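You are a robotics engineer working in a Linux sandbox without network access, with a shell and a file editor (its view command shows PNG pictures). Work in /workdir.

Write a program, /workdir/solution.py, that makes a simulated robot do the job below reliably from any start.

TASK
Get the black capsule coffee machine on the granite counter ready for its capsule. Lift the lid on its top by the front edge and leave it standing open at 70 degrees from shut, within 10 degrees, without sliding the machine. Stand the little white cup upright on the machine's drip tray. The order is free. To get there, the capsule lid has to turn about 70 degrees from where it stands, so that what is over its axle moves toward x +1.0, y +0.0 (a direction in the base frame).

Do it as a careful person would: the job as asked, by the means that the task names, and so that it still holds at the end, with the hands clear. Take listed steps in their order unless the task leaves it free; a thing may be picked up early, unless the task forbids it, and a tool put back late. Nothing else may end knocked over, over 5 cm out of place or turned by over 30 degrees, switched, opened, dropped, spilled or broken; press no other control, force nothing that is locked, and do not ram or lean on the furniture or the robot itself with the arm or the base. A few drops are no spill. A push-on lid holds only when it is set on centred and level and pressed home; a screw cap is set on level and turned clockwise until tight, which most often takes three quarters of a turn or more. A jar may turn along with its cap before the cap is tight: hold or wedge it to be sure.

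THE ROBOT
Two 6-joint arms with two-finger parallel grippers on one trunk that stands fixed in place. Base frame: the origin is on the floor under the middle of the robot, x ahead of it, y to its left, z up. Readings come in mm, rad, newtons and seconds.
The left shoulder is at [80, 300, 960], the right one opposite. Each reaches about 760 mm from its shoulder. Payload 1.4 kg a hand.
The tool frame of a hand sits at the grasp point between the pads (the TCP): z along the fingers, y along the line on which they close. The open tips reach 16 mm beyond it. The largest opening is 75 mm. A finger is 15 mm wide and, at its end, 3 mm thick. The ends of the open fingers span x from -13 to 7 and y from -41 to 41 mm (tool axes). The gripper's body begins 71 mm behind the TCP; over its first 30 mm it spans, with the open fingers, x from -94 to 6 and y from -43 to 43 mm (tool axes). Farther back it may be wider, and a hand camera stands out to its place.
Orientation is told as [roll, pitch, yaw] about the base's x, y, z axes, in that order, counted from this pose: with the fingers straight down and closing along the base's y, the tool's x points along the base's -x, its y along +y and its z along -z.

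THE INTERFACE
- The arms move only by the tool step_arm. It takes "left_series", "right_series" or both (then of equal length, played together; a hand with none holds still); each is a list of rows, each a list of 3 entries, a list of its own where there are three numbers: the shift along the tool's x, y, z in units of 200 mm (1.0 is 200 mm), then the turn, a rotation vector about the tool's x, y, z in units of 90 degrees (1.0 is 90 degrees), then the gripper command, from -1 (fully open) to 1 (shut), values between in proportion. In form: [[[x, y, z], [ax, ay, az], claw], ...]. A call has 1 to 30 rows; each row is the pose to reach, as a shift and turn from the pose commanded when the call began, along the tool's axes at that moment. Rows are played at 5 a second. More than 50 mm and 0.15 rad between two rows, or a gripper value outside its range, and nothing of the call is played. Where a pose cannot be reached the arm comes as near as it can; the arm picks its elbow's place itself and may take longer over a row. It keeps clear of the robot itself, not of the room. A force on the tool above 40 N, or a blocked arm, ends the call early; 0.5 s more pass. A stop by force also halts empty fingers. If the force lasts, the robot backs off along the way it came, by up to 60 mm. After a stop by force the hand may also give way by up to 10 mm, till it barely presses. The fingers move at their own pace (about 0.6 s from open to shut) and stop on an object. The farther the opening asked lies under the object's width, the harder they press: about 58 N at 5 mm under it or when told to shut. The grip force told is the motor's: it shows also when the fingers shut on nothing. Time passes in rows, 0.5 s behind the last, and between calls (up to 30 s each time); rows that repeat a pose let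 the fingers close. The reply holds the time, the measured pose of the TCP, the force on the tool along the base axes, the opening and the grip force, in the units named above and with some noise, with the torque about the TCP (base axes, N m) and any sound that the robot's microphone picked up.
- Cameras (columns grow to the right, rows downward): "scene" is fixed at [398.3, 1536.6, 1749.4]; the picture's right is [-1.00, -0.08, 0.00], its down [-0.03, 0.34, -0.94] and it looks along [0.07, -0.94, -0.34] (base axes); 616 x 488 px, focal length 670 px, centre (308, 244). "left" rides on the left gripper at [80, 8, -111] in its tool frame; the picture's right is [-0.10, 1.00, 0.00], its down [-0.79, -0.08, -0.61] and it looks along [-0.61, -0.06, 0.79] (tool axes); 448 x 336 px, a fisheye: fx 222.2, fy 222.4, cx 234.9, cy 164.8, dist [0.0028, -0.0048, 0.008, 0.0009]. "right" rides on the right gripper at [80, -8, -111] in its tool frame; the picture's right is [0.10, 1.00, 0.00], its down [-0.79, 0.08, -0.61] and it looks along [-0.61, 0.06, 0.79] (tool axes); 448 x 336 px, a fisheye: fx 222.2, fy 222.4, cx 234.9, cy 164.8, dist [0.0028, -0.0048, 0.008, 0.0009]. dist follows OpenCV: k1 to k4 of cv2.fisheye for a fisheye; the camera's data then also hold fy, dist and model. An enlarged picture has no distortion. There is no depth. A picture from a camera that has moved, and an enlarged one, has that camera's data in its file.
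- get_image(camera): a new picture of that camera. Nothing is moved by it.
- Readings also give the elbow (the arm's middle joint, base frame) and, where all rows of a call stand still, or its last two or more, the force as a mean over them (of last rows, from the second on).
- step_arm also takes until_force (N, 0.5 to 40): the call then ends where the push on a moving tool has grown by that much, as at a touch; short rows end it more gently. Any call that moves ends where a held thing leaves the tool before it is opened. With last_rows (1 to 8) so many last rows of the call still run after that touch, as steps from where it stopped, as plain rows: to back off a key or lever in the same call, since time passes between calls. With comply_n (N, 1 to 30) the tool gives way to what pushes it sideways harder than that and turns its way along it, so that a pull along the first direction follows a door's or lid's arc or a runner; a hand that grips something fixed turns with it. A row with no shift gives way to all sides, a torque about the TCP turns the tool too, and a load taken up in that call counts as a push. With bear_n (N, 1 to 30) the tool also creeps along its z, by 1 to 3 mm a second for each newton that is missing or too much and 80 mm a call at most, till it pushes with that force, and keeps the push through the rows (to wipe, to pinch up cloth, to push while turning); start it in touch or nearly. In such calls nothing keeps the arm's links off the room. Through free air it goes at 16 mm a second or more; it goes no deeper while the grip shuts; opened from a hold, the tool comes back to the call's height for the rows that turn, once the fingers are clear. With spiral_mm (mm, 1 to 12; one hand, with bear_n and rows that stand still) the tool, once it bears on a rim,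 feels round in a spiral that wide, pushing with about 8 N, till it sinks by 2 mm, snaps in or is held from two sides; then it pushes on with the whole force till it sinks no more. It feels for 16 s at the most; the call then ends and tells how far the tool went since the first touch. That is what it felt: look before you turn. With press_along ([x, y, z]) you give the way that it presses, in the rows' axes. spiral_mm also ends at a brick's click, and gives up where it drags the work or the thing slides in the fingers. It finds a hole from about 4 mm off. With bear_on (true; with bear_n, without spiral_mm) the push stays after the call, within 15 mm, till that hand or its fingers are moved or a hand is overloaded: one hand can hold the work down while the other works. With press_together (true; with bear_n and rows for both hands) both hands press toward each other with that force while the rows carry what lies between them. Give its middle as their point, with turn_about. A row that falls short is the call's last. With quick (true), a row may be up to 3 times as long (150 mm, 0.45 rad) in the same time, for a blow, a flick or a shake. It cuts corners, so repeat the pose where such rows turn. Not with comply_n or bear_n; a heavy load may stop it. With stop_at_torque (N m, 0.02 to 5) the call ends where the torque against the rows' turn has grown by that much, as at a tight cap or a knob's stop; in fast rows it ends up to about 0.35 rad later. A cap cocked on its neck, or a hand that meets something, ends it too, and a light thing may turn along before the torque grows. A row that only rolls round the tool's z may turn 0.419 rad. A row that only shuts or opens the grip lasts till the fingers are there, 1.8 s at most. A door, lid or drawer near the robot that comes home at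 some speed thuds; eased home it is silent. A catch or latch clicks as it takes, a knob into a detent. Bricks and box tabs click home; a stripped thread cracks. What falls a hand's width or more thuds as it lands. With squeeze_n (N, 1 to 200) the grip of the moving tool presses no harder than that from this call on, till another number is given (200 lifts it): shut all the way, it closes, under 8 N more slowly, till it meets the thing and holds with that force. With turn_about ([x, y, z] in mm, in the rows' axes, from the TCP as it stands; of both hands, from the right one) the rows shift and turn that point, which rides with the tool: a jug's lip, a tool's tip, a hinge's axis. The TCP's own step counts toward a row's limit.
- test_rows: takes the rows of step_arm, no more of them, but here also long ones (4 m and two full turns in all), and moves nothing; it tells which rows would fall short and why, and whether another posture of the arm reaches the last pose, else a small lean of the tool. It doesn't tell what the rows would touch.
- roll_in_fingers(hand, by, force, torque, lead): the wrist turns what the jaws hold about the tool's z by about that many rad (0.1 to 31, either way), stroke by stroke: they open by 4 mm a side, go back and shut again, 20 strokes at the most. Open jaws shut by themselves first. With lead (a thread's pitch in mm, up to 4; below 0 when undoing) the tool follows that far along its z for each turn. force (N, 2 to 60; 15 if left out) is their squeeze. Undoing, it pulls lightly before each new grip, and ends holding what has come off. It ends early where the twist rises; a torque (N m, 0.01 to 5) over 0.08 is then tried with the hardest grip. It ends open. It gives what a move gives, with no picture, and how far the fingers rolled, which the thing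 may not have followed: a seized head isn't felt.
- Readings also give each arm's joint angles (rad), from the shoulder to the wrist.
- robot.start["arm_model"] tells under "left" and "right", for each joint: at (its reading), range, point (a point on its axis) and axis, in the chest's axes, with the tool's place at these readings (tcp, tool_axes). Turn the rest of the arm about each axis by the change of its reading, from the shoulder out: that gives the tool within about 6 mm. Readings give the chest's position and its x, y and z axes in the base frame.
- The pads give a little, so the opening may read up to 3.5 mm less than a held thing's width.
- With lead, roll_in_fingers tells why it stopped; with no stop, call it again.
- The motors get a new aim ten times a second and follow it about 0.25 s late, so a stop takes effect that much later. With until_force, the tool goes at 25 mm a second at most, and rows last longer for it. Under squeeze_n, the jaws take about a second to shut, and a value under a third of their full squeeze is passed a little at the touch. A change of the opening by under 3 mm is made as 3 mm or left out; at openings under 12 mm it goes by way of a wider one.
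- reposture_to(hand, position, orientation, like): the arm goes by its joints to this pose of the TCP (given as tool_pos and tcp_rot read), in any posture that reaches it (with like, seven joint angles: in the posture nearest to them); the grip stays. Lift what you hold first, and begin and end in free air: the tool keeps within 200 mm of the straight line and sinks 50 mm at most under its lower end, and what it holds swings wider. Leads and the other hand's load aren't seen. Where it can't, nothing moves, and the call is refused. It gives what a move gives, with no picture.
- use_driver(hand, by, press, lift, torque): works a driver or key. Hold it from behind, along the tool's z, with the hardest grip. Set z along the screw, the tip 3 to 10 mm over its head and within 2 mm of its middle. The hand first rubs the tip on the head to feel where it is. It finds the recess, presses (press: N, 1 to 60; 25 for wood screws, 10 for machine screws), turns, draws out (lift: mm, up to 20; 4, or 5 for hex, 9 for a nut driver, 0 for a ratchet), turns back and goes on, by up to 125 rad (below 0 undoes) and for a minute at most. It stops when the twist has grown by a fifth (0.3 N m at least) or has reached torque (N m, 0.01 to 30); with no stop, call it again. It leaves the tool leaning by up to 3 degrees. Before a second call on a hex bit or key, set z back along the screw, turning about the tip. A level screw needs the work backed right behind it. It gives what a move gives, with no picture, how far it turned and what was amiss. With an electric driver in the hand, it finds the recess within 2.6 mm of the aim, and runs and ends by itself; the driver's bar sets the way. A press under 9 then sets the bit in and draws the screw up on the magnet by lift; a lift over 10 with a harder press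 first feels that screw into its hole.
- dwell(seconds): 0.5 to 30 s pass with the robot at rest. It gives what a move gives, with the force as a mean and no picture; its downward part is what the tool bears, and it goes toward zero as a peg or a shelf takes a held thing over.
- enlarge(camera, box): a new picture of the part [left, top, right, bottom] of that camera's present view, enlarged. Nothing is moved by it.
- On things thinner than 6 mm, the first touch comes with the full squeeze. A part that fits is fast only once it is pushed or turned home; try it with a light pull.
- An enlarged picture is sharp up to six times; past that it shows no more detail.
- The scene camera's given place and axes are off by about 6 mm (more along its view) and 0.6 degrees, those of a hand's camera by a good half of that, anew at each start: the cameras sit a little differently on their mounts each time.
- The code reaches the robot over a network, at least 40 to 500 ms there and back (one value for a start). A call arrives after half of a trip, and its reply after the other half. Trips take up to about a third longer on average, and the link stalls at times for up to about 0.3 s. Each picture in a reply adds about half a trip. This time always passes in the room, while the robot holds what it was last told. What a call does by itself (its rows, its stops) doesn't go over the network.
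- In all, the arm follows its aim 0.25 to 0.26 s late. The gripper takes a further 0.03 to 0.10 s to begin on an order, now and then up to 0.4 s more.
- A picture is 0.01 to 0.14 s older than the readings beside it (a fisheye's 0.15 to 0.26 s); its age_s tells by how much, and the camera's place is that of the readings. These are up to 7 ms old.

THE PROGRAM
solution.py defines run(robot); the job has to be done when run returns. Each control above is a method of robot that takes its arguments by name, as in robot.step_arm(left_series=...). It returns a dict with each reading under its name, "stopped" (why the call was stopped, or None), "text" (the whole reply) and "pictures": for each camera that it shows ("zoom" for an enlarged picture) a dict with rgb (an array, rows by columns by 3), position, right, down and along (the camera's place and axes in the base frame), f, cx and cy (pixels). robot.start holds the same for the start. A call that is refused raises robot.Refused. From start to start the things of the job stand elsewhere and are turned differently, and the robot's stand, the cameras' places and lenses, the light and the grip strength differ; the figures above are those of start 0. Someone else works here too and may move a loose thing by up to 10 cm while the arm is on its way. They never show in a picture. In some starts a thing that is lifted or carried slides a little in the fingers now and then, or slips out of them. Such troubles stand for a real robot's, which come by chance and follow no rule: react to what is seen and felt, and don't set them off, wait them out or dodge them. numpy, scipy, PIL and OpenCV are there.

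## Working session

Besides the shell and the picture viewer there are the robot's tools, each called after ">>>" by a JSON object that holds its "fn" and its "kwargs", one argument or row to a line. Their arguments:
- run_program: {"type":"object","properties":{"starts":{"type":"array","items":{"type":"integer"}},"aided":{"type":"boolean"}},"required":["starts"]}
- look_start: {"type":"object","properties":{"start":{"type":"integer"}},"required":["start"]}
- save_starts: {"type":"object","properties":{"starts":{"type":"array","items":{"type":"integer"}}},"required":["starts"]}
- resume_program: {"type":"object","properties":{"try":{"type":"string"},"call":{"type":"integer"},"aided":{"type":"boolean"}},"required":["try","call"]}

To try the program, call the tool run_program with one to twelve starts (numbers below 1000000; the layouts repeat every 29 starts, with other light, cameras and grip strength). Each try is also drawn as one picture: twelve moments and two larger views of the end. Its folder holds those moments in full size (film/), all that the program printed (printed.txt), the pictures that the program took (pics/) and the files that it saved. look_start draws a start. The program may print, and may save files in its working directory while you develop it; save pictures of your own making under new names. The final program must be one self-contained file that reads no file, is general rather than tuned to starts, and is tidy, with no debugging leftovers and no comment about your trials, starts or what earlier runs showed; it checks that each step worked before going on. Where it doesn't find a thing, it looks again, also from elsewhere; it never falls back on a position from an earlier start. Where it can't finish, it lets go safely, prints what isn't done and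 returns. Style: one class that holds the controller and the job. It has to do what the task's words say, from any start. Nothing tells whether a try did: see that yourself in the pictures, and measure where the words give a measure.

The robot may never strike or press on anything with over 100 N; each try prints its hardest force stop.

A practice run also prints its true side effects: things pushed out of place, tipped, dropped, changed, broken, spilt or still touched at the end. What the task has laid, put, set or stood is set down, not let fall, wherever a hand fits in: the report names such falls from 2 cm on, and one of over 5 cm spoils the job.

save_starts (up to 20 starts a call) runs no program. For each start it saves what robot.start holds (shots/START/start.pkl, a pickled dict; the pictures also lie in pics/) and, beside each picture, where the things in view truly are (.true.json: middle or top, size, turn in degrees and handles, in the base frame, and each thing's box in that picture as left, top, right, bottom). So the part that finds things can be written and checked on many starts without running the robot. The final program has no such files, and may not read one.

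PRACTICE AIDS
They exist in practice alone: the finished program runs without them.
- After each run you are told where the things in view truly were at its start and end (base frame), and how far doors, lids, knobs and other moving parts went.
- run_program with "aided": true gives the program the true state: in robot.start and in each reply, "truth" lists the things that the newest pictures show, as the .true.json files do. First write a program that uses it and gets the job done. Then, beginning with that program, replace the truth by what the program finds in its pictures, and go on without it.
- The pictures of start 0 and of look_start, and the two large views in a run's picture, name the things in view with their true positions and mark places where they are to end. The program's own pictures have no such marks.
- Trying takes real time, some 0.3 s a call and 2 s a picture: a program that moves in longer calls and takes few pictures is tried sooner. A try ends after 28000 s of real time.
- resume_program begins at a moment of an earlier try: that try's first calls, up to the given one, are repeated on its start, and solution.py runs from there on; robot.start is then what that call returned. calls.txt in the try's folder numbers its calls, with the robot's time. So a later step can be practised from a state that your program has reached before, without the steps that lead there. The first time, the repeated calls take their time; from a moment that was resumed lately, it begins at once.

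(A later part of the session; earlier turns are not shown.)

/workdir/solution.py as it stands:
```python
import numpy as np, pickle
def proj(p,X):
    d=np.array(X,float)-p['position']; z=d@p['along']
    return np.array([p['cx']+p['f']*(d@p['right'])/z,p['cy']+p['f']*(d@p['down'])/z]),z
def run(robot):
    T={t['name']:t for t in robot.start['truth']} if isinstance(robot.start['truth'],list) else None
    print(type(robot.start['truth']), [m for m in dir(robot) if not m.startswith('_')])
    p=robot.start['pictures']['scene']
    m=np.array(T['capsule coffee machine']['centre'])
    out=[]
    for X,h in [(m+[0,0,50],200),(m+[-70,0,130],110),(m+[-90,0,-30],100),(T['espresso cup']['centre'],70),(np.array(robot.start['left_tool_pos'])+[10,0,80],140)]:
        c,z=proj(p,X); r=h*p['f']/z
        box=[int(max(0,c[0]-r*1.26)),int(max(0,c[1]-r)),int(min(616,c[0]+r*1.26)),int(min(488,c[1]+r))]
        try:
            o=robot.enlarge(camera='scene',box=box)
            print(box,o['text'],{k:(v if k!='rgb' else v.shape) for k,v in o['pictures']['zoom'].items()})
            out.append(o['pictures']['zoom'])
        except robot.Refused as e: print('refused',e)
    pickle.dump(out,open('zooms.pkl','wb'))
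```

>>> {"fn": "run_program", "kwargs": {
  "starts": [1,29],
  "aided": true
}}

```text
start 1: the program ran to its end; ended at 2 s after 5 calls; force stops 0; side effects: none; picture: runs/003_start1/film.png
truly, at the start (base frame, mm): capsule lid middle [608.0, 100.0, 1139.0], turned to -0.0 degrees (shut 0.0, open 75.0); espresso cup middle [536.0, -39.0, 944.0], turned -93.0 degrees; coffee machine drip tray top [557.0, 100.0, 932.0], turned -90.0 degrees; detergent drawer middle [545.0, -315.0, 795.0], slid to 0.0 (shut 0.0, open 150.0); washer program dial middle [476.0, -492.0, 805.0], turned to -0.0 degrees (shut 0.0, open 310.0); washer hot wash button middle [484.0, -602.0, 772.0], slid to -0.0 (shut 0.0, open 2.0); capsule coffee machine middle [667.0, 100.0, 1017.0], turned -90.0 degrees; washer fast spin button middle [484.0, -650.0, 772.0], slid to -0.0 (shut 0.0, open 2.0); utensil drawer middle [694.0, 25.0, 784.0], slid to 0.0 (shut 0.0, open 440.0); washer extra rinse button middle [484.0, -698.0, 772.0], slid to -0.0 (shut 0.0, open 2.0); water tank middle [780.0, 100.0, 1012.0], turned -90.0 degrees
truly, at the end (base frame, mm): capsule lid middle [608.0, 100.0, 1139.0], turned to -0.0 degrees (shut 0.0, open 75.0); espresso cup middle [536.0, -39.0, 944.0], turned -93.0 degrees; coffee machine drip tray top [557.0, 100.0, 932.0], turned -90.0 degrees; detergent drawer middle [545.0, -315.0, 795.0], slid to 0.0 (shut 0.0, open 150.0); washer program dial middle [476.0, -492.0, 805.0], turned to -0.0 degrees (shut 0.0, open 310.0); washer hot wash button middle [484.0, -602.0, 772.0], slid to -0.0 (shut 0.0, open 2.0); long coffee button middle [541.0, 64.0, 1102.0], slid to -0.0 (shut 0.0, open 2.0); capsule coffee machine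 middle [667.0, 100.0, 1017.0], turned -90.0 degrees; washer fast spin button middle [484.0, -650.0, 772.0], slid to -0.0 (shut 0.0, open 2.0); utensil drawer middle [694.0, 25.0, 784.0], slid to 0.0 (shut 0.0, open 440.0); washer extra rinse button middle [484.0, -698.0, 772.0], slid to -0.0 (shut 0.0, open 2.0); water tank middle [780.0, 100.0, 1012.0], turned -90.0 degrees
truly, parts that move: capsule lid turns from 0 (shut) to 75 (open) degrees: -0 at the start, -0 to -0 on the way, -0 at the end; detergent drawer slides from 0 (shut) to 150 (open) mm: 0 at the start, 0 to 0 on the way, 0 at the end; washer program dial turns from 0 (shut) to 310 (open) degrees: -0 at the start, -0 to -0 on the way, -0 at the end; washer hot wash button slides from 0 (shut) to 2 (open) mm: -0 at the start, -0 to -0 on the way, -0 at the end; washer fast spin button slides from 0 (shut) to 2 (open) mm: -0 at the start, -0 to -0 on the way, -0 at the end; utensil drawer slides from 0 (shut) to 440 (open) mm: 0 at the start, 0 to 0 on the way, 0 at the end; washer extra rinse button slides from 0 (shut) to 2 (open) mm: -0 at the start, -0 to -0 on the way, -0 at the end; long coffee button slides from 0 (shut) to 2 (open) mm: -0 at the start, -0 to -0 on the way, -0 at the end
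<class 'list'> ['Refused', 'start']
[262, 211, 579, 462] 1.94 times; it has an f, cx and cy of its own {'position': array([ 683.8, -856.8, 1361.5]), 'right': array([0.9788, 0.2049, 0.    ]), 'down': array([ 0.0312, -0.1492, -0.9883]), 'along': array([-0.2026,  0.9673, -0.1524]), 'f': 1189.1, 'cx': 89.4, 'cy': 64.3, 'age_s': 0.017, 'rgb': (488, 616, 3)}
[290, 216, 464, 354] 3.54 times; it has an f, cx and cy of its own {'position': array([ 683.8, -856.8, 1361.5]), 'right': array([0.9788, 0.2049, 0.    ]), 'down': array([ 0.0312, -0.1492, -0.9883]), 'along': array([-0.2026,  0.9673, -0.1524]), 'f': 2164.0, 'cx': 64.0, 'cy': 99.0, 'age_s': 0.046, 'rgb': (488, 616, 3)}
[286, 319, 440, 441] 4.00 times; it has an f, cx and cy of its own {'position': array([ 683.8, -856.8, 1361.5]), 'right': array([0.9788, 0.2049, 0.    ]), 'down': array([ 0.0312, -0.1492, -0.9883]), 'along': array([-0.2026,  0.9673, -0.1524]), 'f': 2447.8, 'cx': 88.0, 'cy': -300.0, 'age_s': 0.021, 'rgb': (488, 616, 3)}
[262, 393, 384, 488] 5.05 times; it has an f, cx and cy of its own {'position': array([ 683.8, -856.8, 1361.5]), 'right': array([0.9788, 0.2049, 0.    ]), 'down': array([ 0.0312, -0.1492, -0.9883]), 'along': array([-0.2026,  0.9673, -0.1524]), 'f': 3089.8, 'cx': 232.3, 'cy': -744.0, 'age_s': 0.036, 'rgb': (488, 616, 3)}
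[203, 278, 378, 417] 3.51 times; it has an f, cx and cy of its own {'position': array([ 683.8, -856.8, 1361.5]), 'right': array([0.9788, 0.2049, 0.    ]), 'down': array([ 0.0312, -0.1492, -0.9883]), 'along': array([-0.2026,  0.9673, -0.1524]), 'f': 2148.4, 'cx': 369.4, 'cy': -119.4, 'age_s': 0.031, 'rgb': (488, 616, 3)}

start 29: the program ran to its end; ended at 2 s after 5 calls; force stops 0; side effects: none; picture: runs/003_start29/film.png
truly, at the start (base frame, mm): capsule lid middle [608.0, 100.0, 1139.0], turned to -0.0 degrees (shut 0.0, open 75.0); espresso cup middle [510.0, -213.0, 944.0], turned -179.0 degrees; coffee machine drip tray top [557.0, 100.0, 932.0], turned -90.0 degrees; detergent drawer middle [545.0, -315.0, 795.0], slid to 0.0 (shut 0.0, open 150.0); washer program dial middle [476.0, -492.0, 805.0], turned to -0.0 degrees (shut 0.0, open 310.0); mild roast capsule middle [670.0, -200.0, 928.0], turned 0.0 degrees; espresso button middle [541.0, 136.0, 1102.0], slid to -0.0 (shut 0.0, open 2.0); washer hot wash button middle [484.0, -602.0, 772.0], slid to -0.0 (shut 0.0, open 2.0); capsule coffee machine middle [667.0, 100.0, 1017.0], turned -90.0 degrees; washer fast spin button middle [484.0, -650.0, 772.0], slid to -0.0 (shut 0.0, open 2.0); utensil drawer middle [694.0, 25.0, 784.0], slid to 0.0 (shut 0.0, open 440.0); washer extra rinse button middle [484.0, -698.0, 772.0], slid to -0.0 (shut 0.0, open 2.0); water tank middle [780.0, 100.0, 1012.0], turned -90.0 degrees
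truly, at the end (base frame, mm): capsule lid middle [608.0, 100.0, 1139.0], turned to -0.0 degrees (shut 0.0, open 75.0); espresso cup middle [510.0, -213.0, 944.0], turned -179.0 degrees; coffee machine drip tray top [557.0, 100.0, 932.0], turned -90.0 degrees; detergent drawer middle [545.0, -315.0, 795.0], slid to 0.0 (shut 0.0, open 150.0); washer program dial middle [476.0, -492.0, 805.0], turned to -0.0 degrees (shut 0.0, open 310.0); mild roast capsule middle [670.0, -200.0, 928.0], turned 0.0 degrees; espresso button middle [541.0, 136.0, 1102.0], slid to -0.0 (shut 0.0, open 2.0); washer hot wash button middle [484.0, -602.0, 772.0], slid to -0.0 (shut 0.0, open 2.0); long coffee button middle [541.0, 64.0, 1102.0], slid to -0.0 (shut 0.0, open 2.0); capsule coffee machine middle [667.0, 100.0, 1017.0], turned -90.0 degrees; washer fast spin button middle [484.0, -650.0, 772.0], slid to -0.0 (shut 0.0, open 2.0); utensil drawer middle [694.0, 25.0, 784.0], slid to 0.0 (shut 0.0, open 440.0); washer extra rinse button middle [484.0, -698.0, 772.0], slid to -0.0 (shut 0.0, open 2.0); water tank middle [780.0, 100.0, 1012.0], turned -90.0 degrees
truly, parts that move: capsule lid turns from 0 (shut) to 75 (open) degrees: -0 at the start, -0 to -0 on the way, -0 at the end; detergent drawer slides from 0 (shut) to 150 (open) mm: 0 at the start, 0 to 0 on the way, 0 at the end; washer program dial turns from 0 (shut) to 310 (open) degrees: -0 at the start, -0 to -0 on the way, -0 at the end; espresso button slides from 0 (shut) to 2 (open) mm: -0 at the start, -0 to -0 on the way, -0 at the end; washer hot wash button slides from 0 (shut) to 2 (open) mm: -0 at the start, -0 to -0 on the way, -0 at the end; washer fast spin button slides from 0 (shut) to 2 (open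) mm: -0 at the start, -0 to -0 on the way, -0 at the end; utensil drawer slides from 0 (shut) to 440 (open) mm: 0 at the start, 0 to 0 on the way, 0 at the end; washer extra rinse button slides from 0 (shut) to 2 (open) mm: -0 at the start, -0 to -0 on the way, -0 at the end
<class 'list'> ['Refused', 'start']
[55, 222, 377, 477] 1.91 times; it has an f, cx and cy of its own {'position': array([ 570.1,  845.3, 1449.2]), 'right': array([-0.9981,  0.0619,  0.    ]), 'down': array([ 0.0169,  0.2732, -0.9618]), 'along': array([-0.0595, -0.96  , -0.2738]), 'f': 995.1, 'cx': 484.0, 'cy': 42.2, 'age_s': 0.104, 'rgb': (488, 616, 3)}
[169, 229, 350, 372] 3.40 times; it has an f, cx and cy of its own {'position': array([ 570.1,  845.3, 1449.2]), 'right': array([-0.9981,  0.0619,  0.    ]), 'down': array([ 0.0169,  0.2732, -0.9618]), 'along': array([-0.0595, -0.96  , -0.2738]), 'f': 1770.4, 'cx': 473.1, 'cy': 51.7, 'age_s': 0.076, 'rgb': (488, 616, 3)}
[197, 331, 353, 454] 3.95 times; it has an f, cx and cy of its own {'position': array([ 570.1,  845.3, 1449.2]), 'right': array([-0.9981,  0.0619,  0.    ]), 'down': array([ 0.0169,  0.2732, -0.9618]), 'along': array([-0.0595, -0.96  , -0.2738]), 'f': 2054.1, 'cx': 438.3, 'cy': -342.4, 'age_s': 0.071, 'rgb': (488, 616, 3)}
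[265, 300, 345, 363] 7.70 times; it has an f, cx and cy of its own {'position': array([ 570.1,  845.3, 1449.2]), 'right': array([-0.9981,  0.0619,  0.    ]), 'down': array([ 0.0169,  0.2732, -0.9618]), 'along': array([-0.0595, -0.96  , -0.2738]), 'f': 4005.5, 'cx': 331.1, 'cy': -429.8, 'age_s': 0.052, 'rgb': (488, 616, 3)}
[271, 377, 545, 488] 2.25 times; it has an f, cx and cy of its own {'position': array([ 570.1,  845.3, 1449.2]), 'right': array([-0.9981,  0.0619,  0.    ]), 'down': array([ 0.0169,  0.2732, -0.9618]), 'along': array([-0.0595, -0.96  , -0.2738]), 'f': 1169.5, 'cx': 83.2, 'cy': -60.6, 'age_s': 0.09, 'rgb': (488, 616, 3)}
```

```bash
cd /workdir && ls -R runs/003_start1 | head -40; mkdir -p dev; cat > dev/u.py <<'E'
import json,pickle,glob,numpy as np,cv2,sys
def mont(ims,c):
    ims=list(ims)
    h=max(i.shape[0] for i in ims);w=max(i.shape[1] for i in ims)
    ims=[cv2.copyMakeBorder(i,0,h-i.shape[0],0,w-i.shape[1],0) for i in ims]
    while len(ims)%c: ims.append(np.zeros_like(ims[0]))
    return np.vstack([np.hstack(ims[i:i+c]) for i in range(0,len(ims),c)])
def gam(im,g=0.55): return (255*(im/255.)**g).astype(np.uint8)
def bgr(p): return np.ascontiguousarray(p['rgb'][:,:,::-1])
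E
cd /workdir && python3 -c "
import sys; sys.path.insert(0,'dev')
from u import *
a=pickle.load(open(glob.glob('runs/003_start1/**/zooms.pkl',recursive=True)[0],'rb'))
b=pickle.load(open(glob.glob('runs/003_start29/**/zooms.pkl',recursive=True)[0],'rb'))
cv2.imwrite('v/m2.png',mont([gam(bgr(p),0.6) for p in [a[1],a[2],a[4],b[1],b[2]]]+[bgr(a[3])],3))
"
```

```text
runs/003_start1:
calls.txt
film
film.png
pics
printed.txt
solution.py
zooms.pkl

runs/003_start1/film:
00_0s.png
01_0s.png
02_0s.png
03_0s.png
04_0s.png
05_0s.png
06_2s.png
07_2s.png
08_2s.png
09_2s.png
10_2s.png
11_2s.png

runs/003_start1/pics:
000_left.json
000_left.png
000_right.json
000_right.png
000_scene.json
000_scene.png
001_zoom.json
001_zoom.png
002_zoom.json
002_zoom.png
003_zoom.json
003_zoom.png
004_zoom.json
004_zoom.png
005_zoom.json
005_zoom.png
```

View /workdir/v/m2.png

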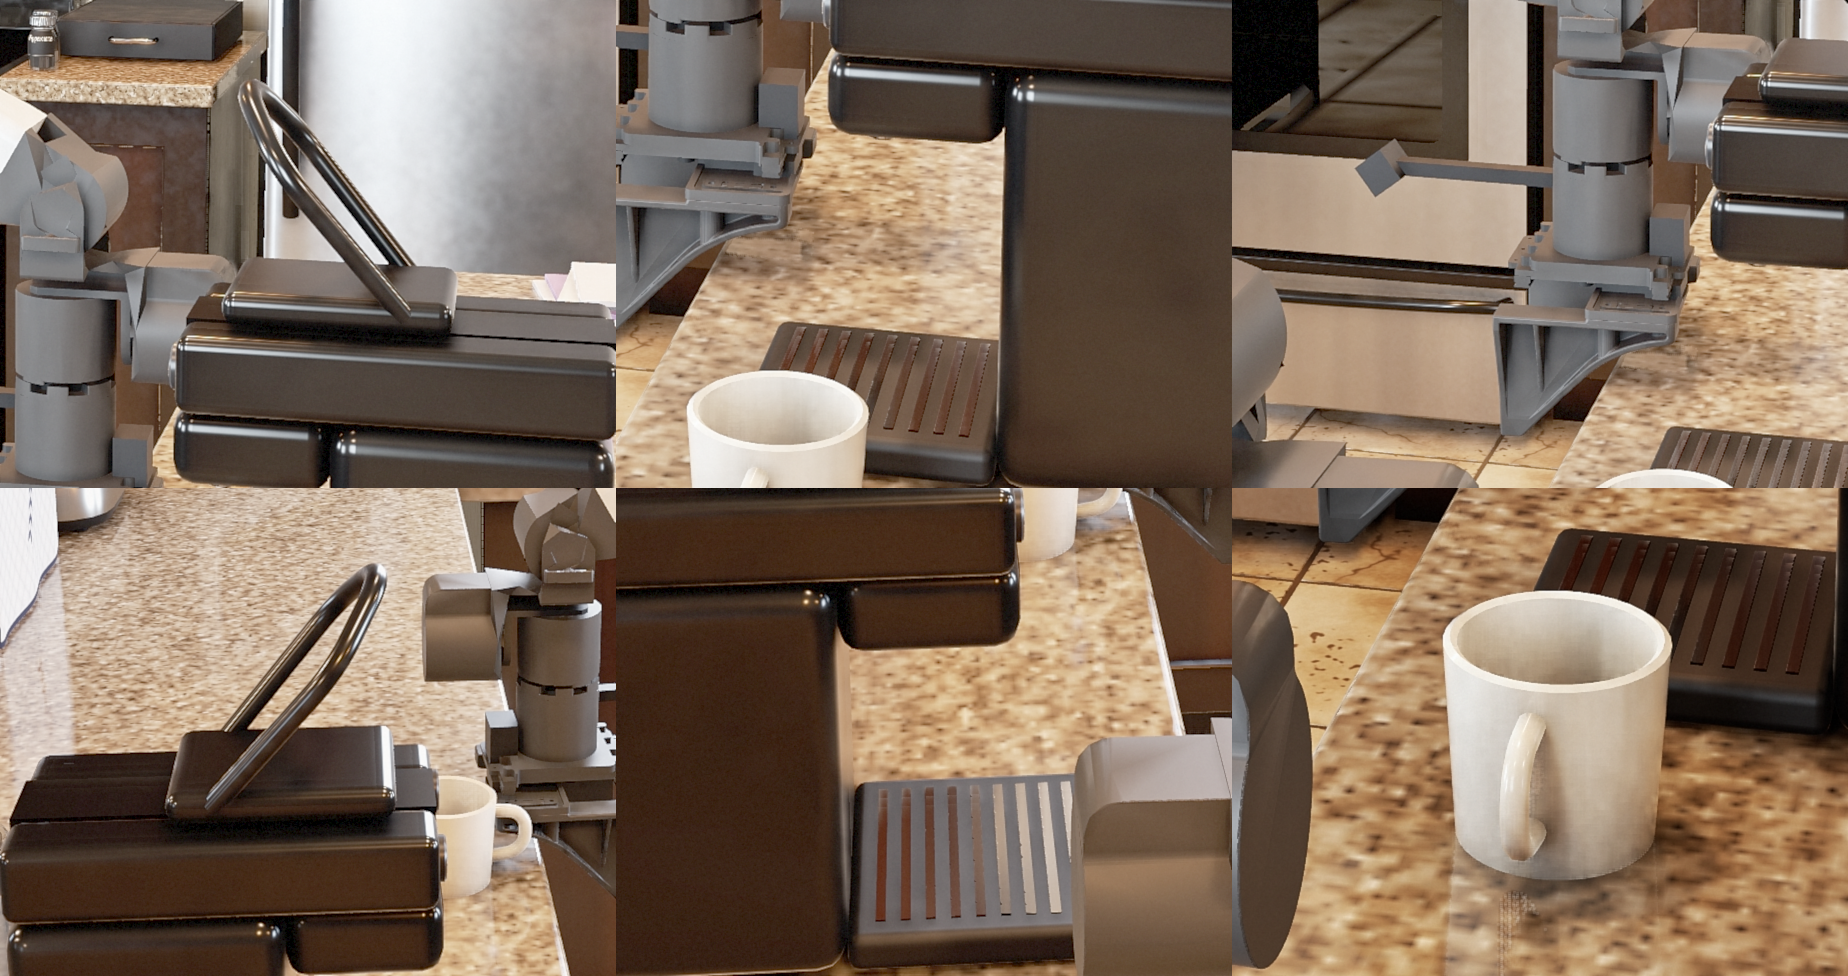

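```bash
cd /workdir && cat >> dev/u.py <<'E'
def ray(p,u,v): return p['along']+p['right']*(u-p['cx'])/p['f']+p['down']*(v-p['cy'])/p['f']
def hit(p,u,v,ax,val):
    d=ray(p,u,v); t=(val-p['position'][ax])/d[ax]; return p['position']+t*d
def proj(p,X):
    d=np.array(X,float)-p['position']; z=d@p['along']
    return np.stack([p['cx']+p['f']*(d@p['right'])/z,p['cy']+p['f']*(d@p['down'])/z],-1)
np.set_printoptions(precision=1,suppress=True,linewidth=200)
E
python3 -c "
import sys; sys.path.insert(0,'dev')
from u import *
a=pickle.load(open('runs/003_start1/zooms.pkl','rb'))
b=pickle.load(open('runs/003_start29/zooms.pkl','rb'))
print('handle',proj(a[1],[564,100,1222]),proj(b[1],[564,100,1222])+[0,488],'button',proj(a[1],[541,64,1102]),proj(b[1],[541,136,1102])+[0,488])
for n,uv,y in [('head front top',(178,335),40),('head front bot',(177,410),40),('chin bot front',(175,480),40),('lid front',(222,310),65),('lid rear',(455,322),65),('lid top',(340,290),65),('leg root',(402,312),60),('leg knee',(272,160),60),('bar top',(250,80),120)]: print(n,hit(a[1],*uv,1,y))
for n,uv,y in [('chin front',(829-616,120),40),('chin bot',(900-616,137),40),('chin rear',(1000-616,135),40),('col front',(1003-616,200),40),('col bot',(1000-616,480),40)]: print(n,hit(a[2],*uv,1,y))
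for n,uv in [('tray far front',(778-616,322)),('tray far rear',(997-616,340)),('tray near rear',(995-616,458)),('slat last far',(984-616,342)),('slat last near',(965-616,436)),('slat first far',(800-616,327))]: print(n,hit(a[2],*uv,2,932))
for n,uv in [('slat last far',(883-616,790-488)),('slat last near',(880-616,921-488)),('s2',(906-616,920-488)),('s8',(1054-616,913-488))]: print(n,hit(b[2],*uv,2,932))
for n,uv in [('edge',(790-616,130)),('edge',(632-616,440))]: print(n,hit(a[2],*uv,2,915))
for n,uv in [('rim l',(1443-1232,640-488)),('rim r',(1671-1232,640-488)),('in l',(1456-1232,640-488)),('in r',(1659-1232,640-488)),('far',(1557-1232,591-488)),('near',(1557-1232,693-488))]: print(n,hit(a[3],*uv,2,973))
for n,uv in [('foot l',(1456-1232,830-488)),('foot r',(1654-1232,830-488)),('near',(1555-1232,880-488))]: print(n,hit(a[3],*uv,2,915))
for n,uv in [('cam',(1385-1232,168)),('cam l',(1357-1232,165)),('cam b',(1378-1232,197)),('stick top',(1500-1232,167)),('stick bot',(1500-1232,185)),('tip',(1505-1232,435)),('tip',(1525-1232,434)),('fing root',(1495-1232,320)),('f',(1570-1232,385)),('f',(1610-1232,355)),('f',(1672-1232,340))]: print(n,hit(a[4],*uv,1,305 if n[0] in 'cs' else 258))
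for n,uv in [('h top',(505,803-488)),('h top in',(505,813-488)),('h out',(532,830-488)),('h in',(521,830-488)),('h bot',(505,857-488)),('h bot in',(505,847-488)),('wall',(496,830-488)),('rim',(497,792-488)),('foot',(490,880-488))]: print(n,hit(b[1],*uv,1,-213))
"
```

```text
handle [239.6  79.8] [382.  573.4] button [174.3 357.6] [439.3 857.6]
head front top [ 546.1   40.  1118.9]
head front bot [ 546.    40.  1085.5]
chin bot front [ 545.4   40.  1053.9]
lid front [ 561.8   65.  1124.5]
lid rear [ 662.8   65.  1124.5]
lid top [ 613.3   65.  1136.2]
leg root [ 640.4   60.  1129. ]
leg knee [ 583.4   60.  1193.3]
bar top [ 566.2  120.  1219.2]
chin front [ 545.1   40.  1058.2]
chin bot [ 572.6   40.  1053.4]
chin rear [ 610.7   40.  1056.8]
col front [ 612.3   40.  1031.2]
col bot [613.3  40.  917.8]
tray far front [508.1 139.  932. ]
tray far rear [603.  139.4 932. ]
tray near rear [612.1  29.  932. ]
slat last far [597.8 136.2 932. ]
slat last near [598.9  45.4 932. ]
slat first far [518.4 135.7 932. ]
slat last far [596.2  55.  932. ]
slat last near [595.7 145.2 932. ]
s2 [585.5 145.2 932. ]
s8 [526.8 144.4 932. ]
edge [460.9 442.  915. ]
edge [464.1  49.9 915. ]
rim l [506.5 -40.3 973. ]
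rim r [570.5 -26.9 973. ]
in l [510.2 -39.5 973. ]
in r [567.1 -27.6 973. ]
far [532.7  -1.  973. ]
near [544.4 -66.4 973. ]
foot l [510.2 -39.9 915. ]
foot r [566.3 -28.2 915. ]
near [543.2 -61.7 915. ]
cam [ 311.4  305.  1004.7]
cam l [ 294.3  305.  1005.5]
cam b [306.9 305.  986.9]
stick top [ 380.7  305.  1009.5]
stick bot [380.6 305.  998.7]
tip [394.7 258.  867.6]
tip [406.3 258.  869.2]
fing root [389.4 258.  935. ]
f [432.4 258.  900.3]
f [455.2 258.  919.7]
f [490.  258.  931.1]
h top [ 483.7 -213.   968.8]
h top in [ 483.7 -213.   961.7]
h out [ 465.9 -213.   949.1]
h in [ 473.1 -213.   949.3]
h bot [ 483.5 -213.   930.3]
h bot in [ 483.5 -213.   937.5]
wall [ 489.5 -213.   949.8]
rim [ 488.9 -213.   976.7]
foot [ 493.3 -213.   914. ]
```

```bash
cd /workdir
cat > dev/base.py <<'E'
import numpy as np, pickle, cv2
from scipy.spatial.transform import Rotation as Rot
DOWN=np.diag([-1.,1.,-1.])
def rz(a): return Rot.from_euler('z',a,degrees=True).as_matrix()
def ry(a): return Rot.from_euler('y',a,degrees=True).as_matrix()
def aim(az,pitch,roll=0.): return rz(az)@ry(pitch-90)@DOWN@rz(roll)
def ik(hand,p,R):
    """returns dict of j4 reach, angles deg"""
    s=1 if hand=='left' else -1
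    W=p-166.2*R[:,2]-44.2*R[:,0]
    v=W-[60,300*s,960]; a=np.arctan2(v[1],v[0]); e=np.array([np.cos(a),np.sin(a),0]); n=np.array([-e[1],e[0],0])
    z=R[:,2]; side=np.arcsin(z@n); pit=np.arctan2(z[2],z@e)
    r=v@e-20-74*np.cos(pit); h=v[2]-74*np.sin(pit); D=np.hypot(r,h)
    L1,L2=264.,252.2
    c1=np.clip((L1*L1+D*D-L2*L2)/(2*L1*D),-1,1); c2=np.clip((L2*L2+D*D-L1*L1)/(2*L2*D),-1,1)
    up=np.arctan2(h,r)+np.arccos(c1); fore=np.arctan2(h,r)-np.arccos(c2)
    x0=e*np.sin(pit)-np.array([0,0,1])*np.cos(pit)
    roll=np.arctan2(np.cross(x0,R[:,0])@z,x0@R[:,0])
    return dict(D=round(D),j1=round(np.degrees(a)),j2=round(90-np.degrees(up)),j3=round(np.degrees(up-fore)+13.7),j4=round(np.degrees(fore-pit)-13.7),j5=round(np.degrees(side)),j6=round(np.degrees(roll)))
class C:
    def __init__(s,robot):
        s.r=robot; s.last=robot.start; s.log=[]; s.claw={'left':-1.,'right':-1.}
        s.cmd={h:s.pose(h) for h in('left','right')}
    def pose(s,h):
        return np.array(s.last[h+'_tool_pos'],float),Rot.from_euler('xyz',s.last[h+'_tcp_rot']).as_matrix()@DOWN
    def upd(s,o): s.last={**s.last,**o}; return o
    def move(s,h,p,R,step=35.,turn=0.12,claw=None,hold=0,quiet=False,**kw):
        p=np.array(p,float)
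        if claw is not None: s.claw[h]=claw
        while True:
            p0,R0=s.cmd[h]; d=R0.T@(p-p0); w=Rot.from_matrix(R0.T@R).as_rotvec()
            n=max(1,int(np.ceil(max(np.linalg.norm(d)/step,np.linalg.norm(w)/turn)))); m=min(n,30-hold)
            rows=[[list(d*k/n/200),list(w*k/n/(np.pi/2)),s.claw[h]] for k in list(range(1,m+1))+[m]*hold]
            o=s.upd(s.r.step_arm(**{h+'_series':rows},**kw))
            s.cmd[h]=(p0+R0@d*m/n,R0@Rot.from_rotvec(w*m/n).as_matrix())
            if o['stopped']: print('STOP',o['stopped']); s.cmd[h]=s.pose(h); break
            if m==n: break
        q,Q=s.pose(h)
        if not quiet: print(h,'t',o['time_s'],'to',p.round(),'err',(q-p).round(1),np.degrees(Rot.from_matrix(Q@R.T).as_rotvec()).round(1),'F',o[h+'_ft_force'],'w',o[h+'_width'],list(o['pictures']))
        return o
    def pic(s,cam,box=None,tag=''):
        o=s.r.get_image(camera=cam) if box is None else s.r.enlarge(camera=cam,box=[int(b) for b in box])
        p=dict(o['pictures'][cam if box is None else 'zoom']); p['truth']=o.get('truth'); p['cam']=cam; p['tag']=tag; p['box']=box
        p['state']={k:v for k,v in s.last.items() if k not in('pictures','truth','text')}
        s.log.append(p); return p
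    def save(s): pickle.dump(s.log,open('log.pkl','wb'))
    def zoom_scene(s,X,half,tag=''):
        p=s.r.start['pictures']['scene'] if 'scene' in s.r.start['pictures'] else s.pic('scene')
        d=np.array(X,float)-p['position']; z=d@p['along']; c=np.array([p['cx']+p['f']*(d@p['right'])/z,p['cy']+p['f']*(d@p['down'])/z]); r=half*p['f']/z
        c=np.clip(c,[r*1.26,r],[616-r*1.26,488-r])
        return s.pic('scene',[c[0]-r*1.26,c[1]-r,c[0]+r*1.26,c[1]+r],tag)
E
python3 -c "
import sys; sys.path.insert(0,'dev')
from base import *
A=np.array
print(ik('left',A([396.8,297.1,886.4]),DOWN), np.degrees([0.466,1.623,1.054]))
for h,p,a in [('right',[380,-300,1020],(0,90)),('right',[440,-200,1090],(15,55)),('right',[440,-200,1050],(15,40)),('right',[420,-100,1050],(30,40)),('left',[420,200,1100],(-20,45)),('left',[420,100,1050],(0,30)),('left',[420,100,1000],(0,10)),('left',[470,100,1222],(0,0,90)),('left',[470,100,1222],(0,0,-90)),('left',[564,100,1222],(0,10,90)),('left',[718,100,1252],(-15,-10,90)),('left',[718,100,1252],(-15,-10,-90)),('left',[718,100,1252],(0,-10,90)),('left',[718,100,1252],(0,-10,-90)),('left',[708,100,1252],(0,-20,-90))]:
    print(h,p,a,ik(h,A(p,float),aim(*a)))
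print(aim(0,0,90).round())
"
```

```text
{'D': 398, 'j1': 0, 'j2': 27, 'j3': 93, 'j4': 60, 'j5': 0, 'j6': 0} [26.69983325 92.99105015 60.38975161]
right [380, -300, 1020] (0, 90) {'D': 457, 'j1': 0, 'j2': 22, 'j3': 69, 'j4': 89, 'j5': 0, 'j6': 0}
right [440, -200, 1090] (15, 55) {'D': 445, 'j1': 15, 'j2': 8, 'j3': 75, 'j4': 62, 'j5': 0, 'j6': 0}
right [440, -200, 1050] (15, 40) {'D': 353, 'j1': 15, 'j2': -7, 'j3': 107, 'j4': 30, 'j5': 0, 'j6': 0}
right [420, -100, 1050] (30, 40) {'D': 365, 'j1': 29, 'j2': -3, 'j3': 104, 'j4': 30, 'j5': 1, 'j6': -1}
left [420, 200, 1100] (-20, 45) {'D': 404, 'j1': -14, 'j2': -5, 'j3': 91, 'j4': 50, 'j5': -4, 'j6': 4}
left [420, 100, 1050] (0, 30) {'D': 345, 'j1': -40, 'j2': -4, 'j3': 110, 'j4': 22, 'j5': 34, 'j6': -23}
left [420, 100, 1000] (0, 10) {'D': 233, 'j1': -44, 'j2': -4, 'j3': 140, 'j4': -32, 'j5': 44, 'j6': -10}
left [470, 100, 1222] (0, 0, 90) {'D': 363, 'j1': -45, 'j2': 0, 'j3': 104, 'j4': -14, 'j5': 45, 'j6': 90}
left [470, 100, 1222] (0, 0, -90) {'D': 327, 'j1': -33, 'j2': -12, 'j3': 115, 'j4': -13, 'j5': 33, 'j6': -90}
left [564, 100, 1222] (0, 10, 90) {'D': 448, 'j1': -36, 'j2': 18, 'j3': 73, 'j4': 11, 'j5': 35, 'j6': 83}
left [718, 100, 1252] (-15, -10, 90) {'D': 502, 'j1': -22, 'j2': 47, 'j3': 41, 'j4': -8, 'j5': 7, 'j6': 91}
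left [718, 100, 1252] (-15, -10, -90) {'D': 499, 'j1': -13, 'j2': 45, 'j3': 44, 'j4': -9, 'j5': -2, 'j6': -90}
left [718, 100, 1252] (0, -10, 90) {'D': 522, 'j1': -26, 'j2': 62, 'j3': 14, 'j4': 4, 'j5': 26, 'j6': 95}
left [718, 100, 1252] (0, -10, -90) {'D': 493, 'j1': -17, 'j2': 43, 'j3': 48, 'j4': -11, 'j5': 17, 'j6': -87}
left [708, 100, 1252] (0, -20, -90) {'D': 475, 'j1': -18, 'j2': 41, 'j3': 60, 'j4': -32, 'j5': 16, 'j6': -84}
[[-0.  0.  1.]
 [ 1.  0.  0.]
 [-0.  1. -0.]]
```

```bash
cd /workdir && cat > dev/e1.py <<'E'
def run(robot):
    c=C(robot)
    T={t['name']:t for t in robot.start['truth']}
    y0=T['capsule coffee machine']['centre'][1]
    for h in('left','right'):
        p,R=c.pose(h); c.move(h,[min(p[0],370),p[1],1000],DOWN)
    for p,a in [([420,-220,1100],(15,60)),([420,-120,1080],(30,55))]:
        c.move('right',p,aim(*a),hold=1); c.pic('right'); c.pic('right',[84,0,384,225])
    for p,a in [([420,y0+60,1120],(-10,55)),([430,y0,1060],(0,45)),([430,y0,1010],(0,30)),([430,y0,1000],(0,12)),([450,y0,1222],(0,10,-90))]:
        o=c.move('left',p,aim(*a),hold=1); c.pic('left'); q=c.pic('left',[84,0,384,225]); c.zoom_scene(np.array(p)-[50,0,0],170)
    print(o['text']); print({k:v for k,v in q.items() if k not in('rgb','state')},q['rgb'].shape)
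    c.save()
E
cat dev/base.py dev/e1.py > solution.py
```

```text
(no output)
```

>>> {"fn": "run_program", "kwargs": {
  "starts": [29],
  "aided": true
}}

```text
start 29: the program ran to its end; ended at 24 s after 28 calls; force stops 0; side effects: none; picture: runs/004_start29/film.png
truly, at the start (base frame, mm): capsule lid middle [608.0, 100.0, 1139.0], turned to -0.0 degrees (shut 0.0, open 75.0); espresso cup middle [510.0, -213.0, 944.0], turned -179.0 degrees; coffee machine drip tray top [557.0, 100.0, 932.0], turned -90.0 degrees; detergent drawer middle [545.0, -315.0, 795.0], slid to 0.0 (shut 0.0, open 150.0); washer program dial middle [476.0, -492.0, 805.0], turned to -0.0 degrees (shut 0.0, open 310.0); mild roast capsule middle [670.0, -200.0, 928.0], turned 0.0 degrees; espresso button middle [541.0, 136.0, 1102.0], slid to -0.0 (shut 0.0, open 2.0); washer hot wash button middle [484.0, -602.0, 772.0], slid to -0.0 (shut 0.0, open 2.0); capsule coffee machine middle [667.0, 100.0, 1017.0], turned -90.0 degrees; washer fast spin button middle [484.0, -650.0, 772.0], slid to -0.0 (shut 0.0, open 2.0); utensil drawer middle [694.0, 25.0, 784.0], slid to 0.0 (shut 0.0, open 440.0); washer extra rinse button middle [484.0, -698.0, 772.0], slid to -0.0 (shut 0.0, open 2.0); water tank middle [780.0, 100.0, 1012.0], turned -90.0 degrees
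truly, at the end (base frame, mm): capsule lid middle [608.0, 100.0, 1139.0], turned to -0.0 degrees (shut 0.0, open 75.0); espresso cup middle [510.0, -213.0, 944.0], turned -179.0 degrees; coffee machine drip tray top [557.0, 100.0, 932.0], turned -90.0 degrees; long coffee button middle [541.0, 64.0, 1102.0], slid to -0.0 (shut 0.0, open 2.0); espresso button middle [541.0, 136.0, 1102.0], slid to -0.0 (shut 0.0, open 2.0); capsule coffee machine middle [667.0, 100.0, 1017.0], turned -90.0 degrees; mild roast capsule middle [670.0, -200.0, 928.0], turned 0.0 degrees; detergent drawer middle [545.0, -315.0, 795.0], slid to 0.0 (shut 0.0, open 150.0); water tank middle [780.0, 100.0, 1012.0], turned -90.0 degrees; utensil drawer middle [694.0, 25.0, 784.0], slid to 0.0 (shut 0.0, open 440.0)
truly, parts that move: capsule lid turns from 0 (shut) to 75 (open) degrees: -0 at the start, -0 to -0 on the way, -0 at the end; detergent drawer slides from 0 (shut) to 150 (open) mm: 0 at the start, 0 to 0 on the way, 0 at the end; washer program dial turns from 0 (shut) to 310 (open) degrees: -0 at the start, -0 to -0 on the way, -0 at the end; espresso button slides from 0 (shut) to 2 (open) mm: -0 at the start, -0 to -0 on the way, -0 at the end; washer hot wash button slides from 0 (shut) to 2 (open) mm: -0 at the start, -0 to -0 on the way, -0 at the end; washer fast spin button slides from 0 (shut) to 2 (open) mm: -0 at the start, -0 to -0 on the way, -0 at the end; utensil drawer slides from 0 (shut) to 440 (open) mm: 0 at the start, 0 to 0 on the way, 0 at the end; washer extra rinse button slides from 0 (shut) to 2 (open) mm: -0 at the start, -0 to -0 on the way, -0 at the end
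154, 2.162, 1.684]
left_elbow: [21.1, 327.0, 1214.9]
right_tool_pos: [418.0, -120.7, 1083.6]
right_tcp_rot: [0.002, -0.612, 0.512]
right_ft_force: [-0.6, -1.5, 0.7]
right_wrist_torque: [-0.03, 0.03, 0.0]
right_width: 75.0
right_gripper_force: 0.0
right_joint angles: [0.456, 0.155, 0.0, 1.314, 1.061, 1.536, -0.045]
right_elbow: [114.0, -273.2, 1220.9]
left joints allow a turn about the tool's z of: [3.665, -0.349]
chest position: [-0.1, -0.0, 960.0]
chest axes: [[1.0, 0.0, 0.0], [0.0, 1.0, 0.0], [0.0, 0.0, 1.0]]
{'position': array([ 337.8,   20.9, 1231.3]), 'right': array([-0.1667,  0.1003, -0.9809]), 'down': array([-0.5874,  0.7889,  0.1806]), 'along': array([ 0.7919,  0.6062, -0.0726]), 'f': 215.6, 'cx': 225.8, 'cy': 311.4, 'age_s': 0.217, 'truth': [{'name': 'capsule lid', 'centre': [608.0, 100.0, 1139.0], 'handles': [[564.0, 100.0, 1222.0]], 'moves': 'turns', 'axis': [0.0, 1.0, 0.0], 'pivot': [662.0, 100.0, 1127.0], 'now': -0.0, 'shut_open': [0.0, 75.0]}, {'name': 'espresso cup', 'centre': [510.0, -213.0, 944.0], 'size': [91.0, 66.0, 58.0], 'yaw': -179.0, 'tilt': 0, 'foot_top_z': [915.0, 973.0], 'handles': [[470.0, -214.0, 946.0]]}, {'name': 'coffee machine drip tray', 'top': [557.0, 100.0, 932.0], 'size': [90.0, 90.0], 'yaw': -90.0}, {'name': 'long coffee button', 'centre': [541.0, 64.0, 1102.0], 'handles': [[539.0, 64.0, 1102.0]], 'moves': 'slides', 'axis': [1.0, 0.0, 0.0], 'now': -0.0, 'shut_open': [0.0, 2.0]}, {'name': 'espresso button', 'centre': [541.0, 136.0, 1102.0], 'handles': [[539.0, 136.0, 1102.0]], 'moves': 'slides', 'axis': [1.0, 0.0, 0.0], 'now': -0.0, 'shut_open': [0.0, 2.0]}, {'name': 'capsule coffee machine', 'centre': [667.0, 100.0, 1017.0], 'size': [120.0, 323.0, 205.0], 'yaw': -90.0, 'tilt': 0, 'foot_top_z': [915.0, 1120.0]}, {'name': 'mild roast capsule',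 'centre': [670.0, -200.0, 928.0], 'size': [35.0, 35.0, 27.0], 'yaw': 0.0, 'tilt': 0, 'foot_top_z': [915.0, 942.0]}, {'name': 'detergent drawer', 'centre': [545.0, -315.0, 795.0], 'handles': [[461.0, -315.0, 788.0]], 'moves': 'slides', 'axis': [-1.0, 0.0, 0.0], 'now': 0.0, 'shut_open': [0.0, 150.0]}, {'name': 'water tank', 'centre': [780.0, 100.0, 1012.0], 'size': [88.0, 84.0, 170.0], 'yaw': -90.0, 'tilt': 0, 'foot_top_z': [927.0, 1097.0]}, {'name': 'utensil drawer', 'centre': [694.0, 25.0, 784.0], 'handles': [[468.0, 25.0, 801.0]], 'moves': 'slides', 'axis': [-1.0, 0.0, 0.0], 'now': 0.0, 'shut_open': [0.0, 440.0]}], 'cam': 'left', 'tag': '', 'box': [84, 0, 384, 225]} (448, 448, 3)
```

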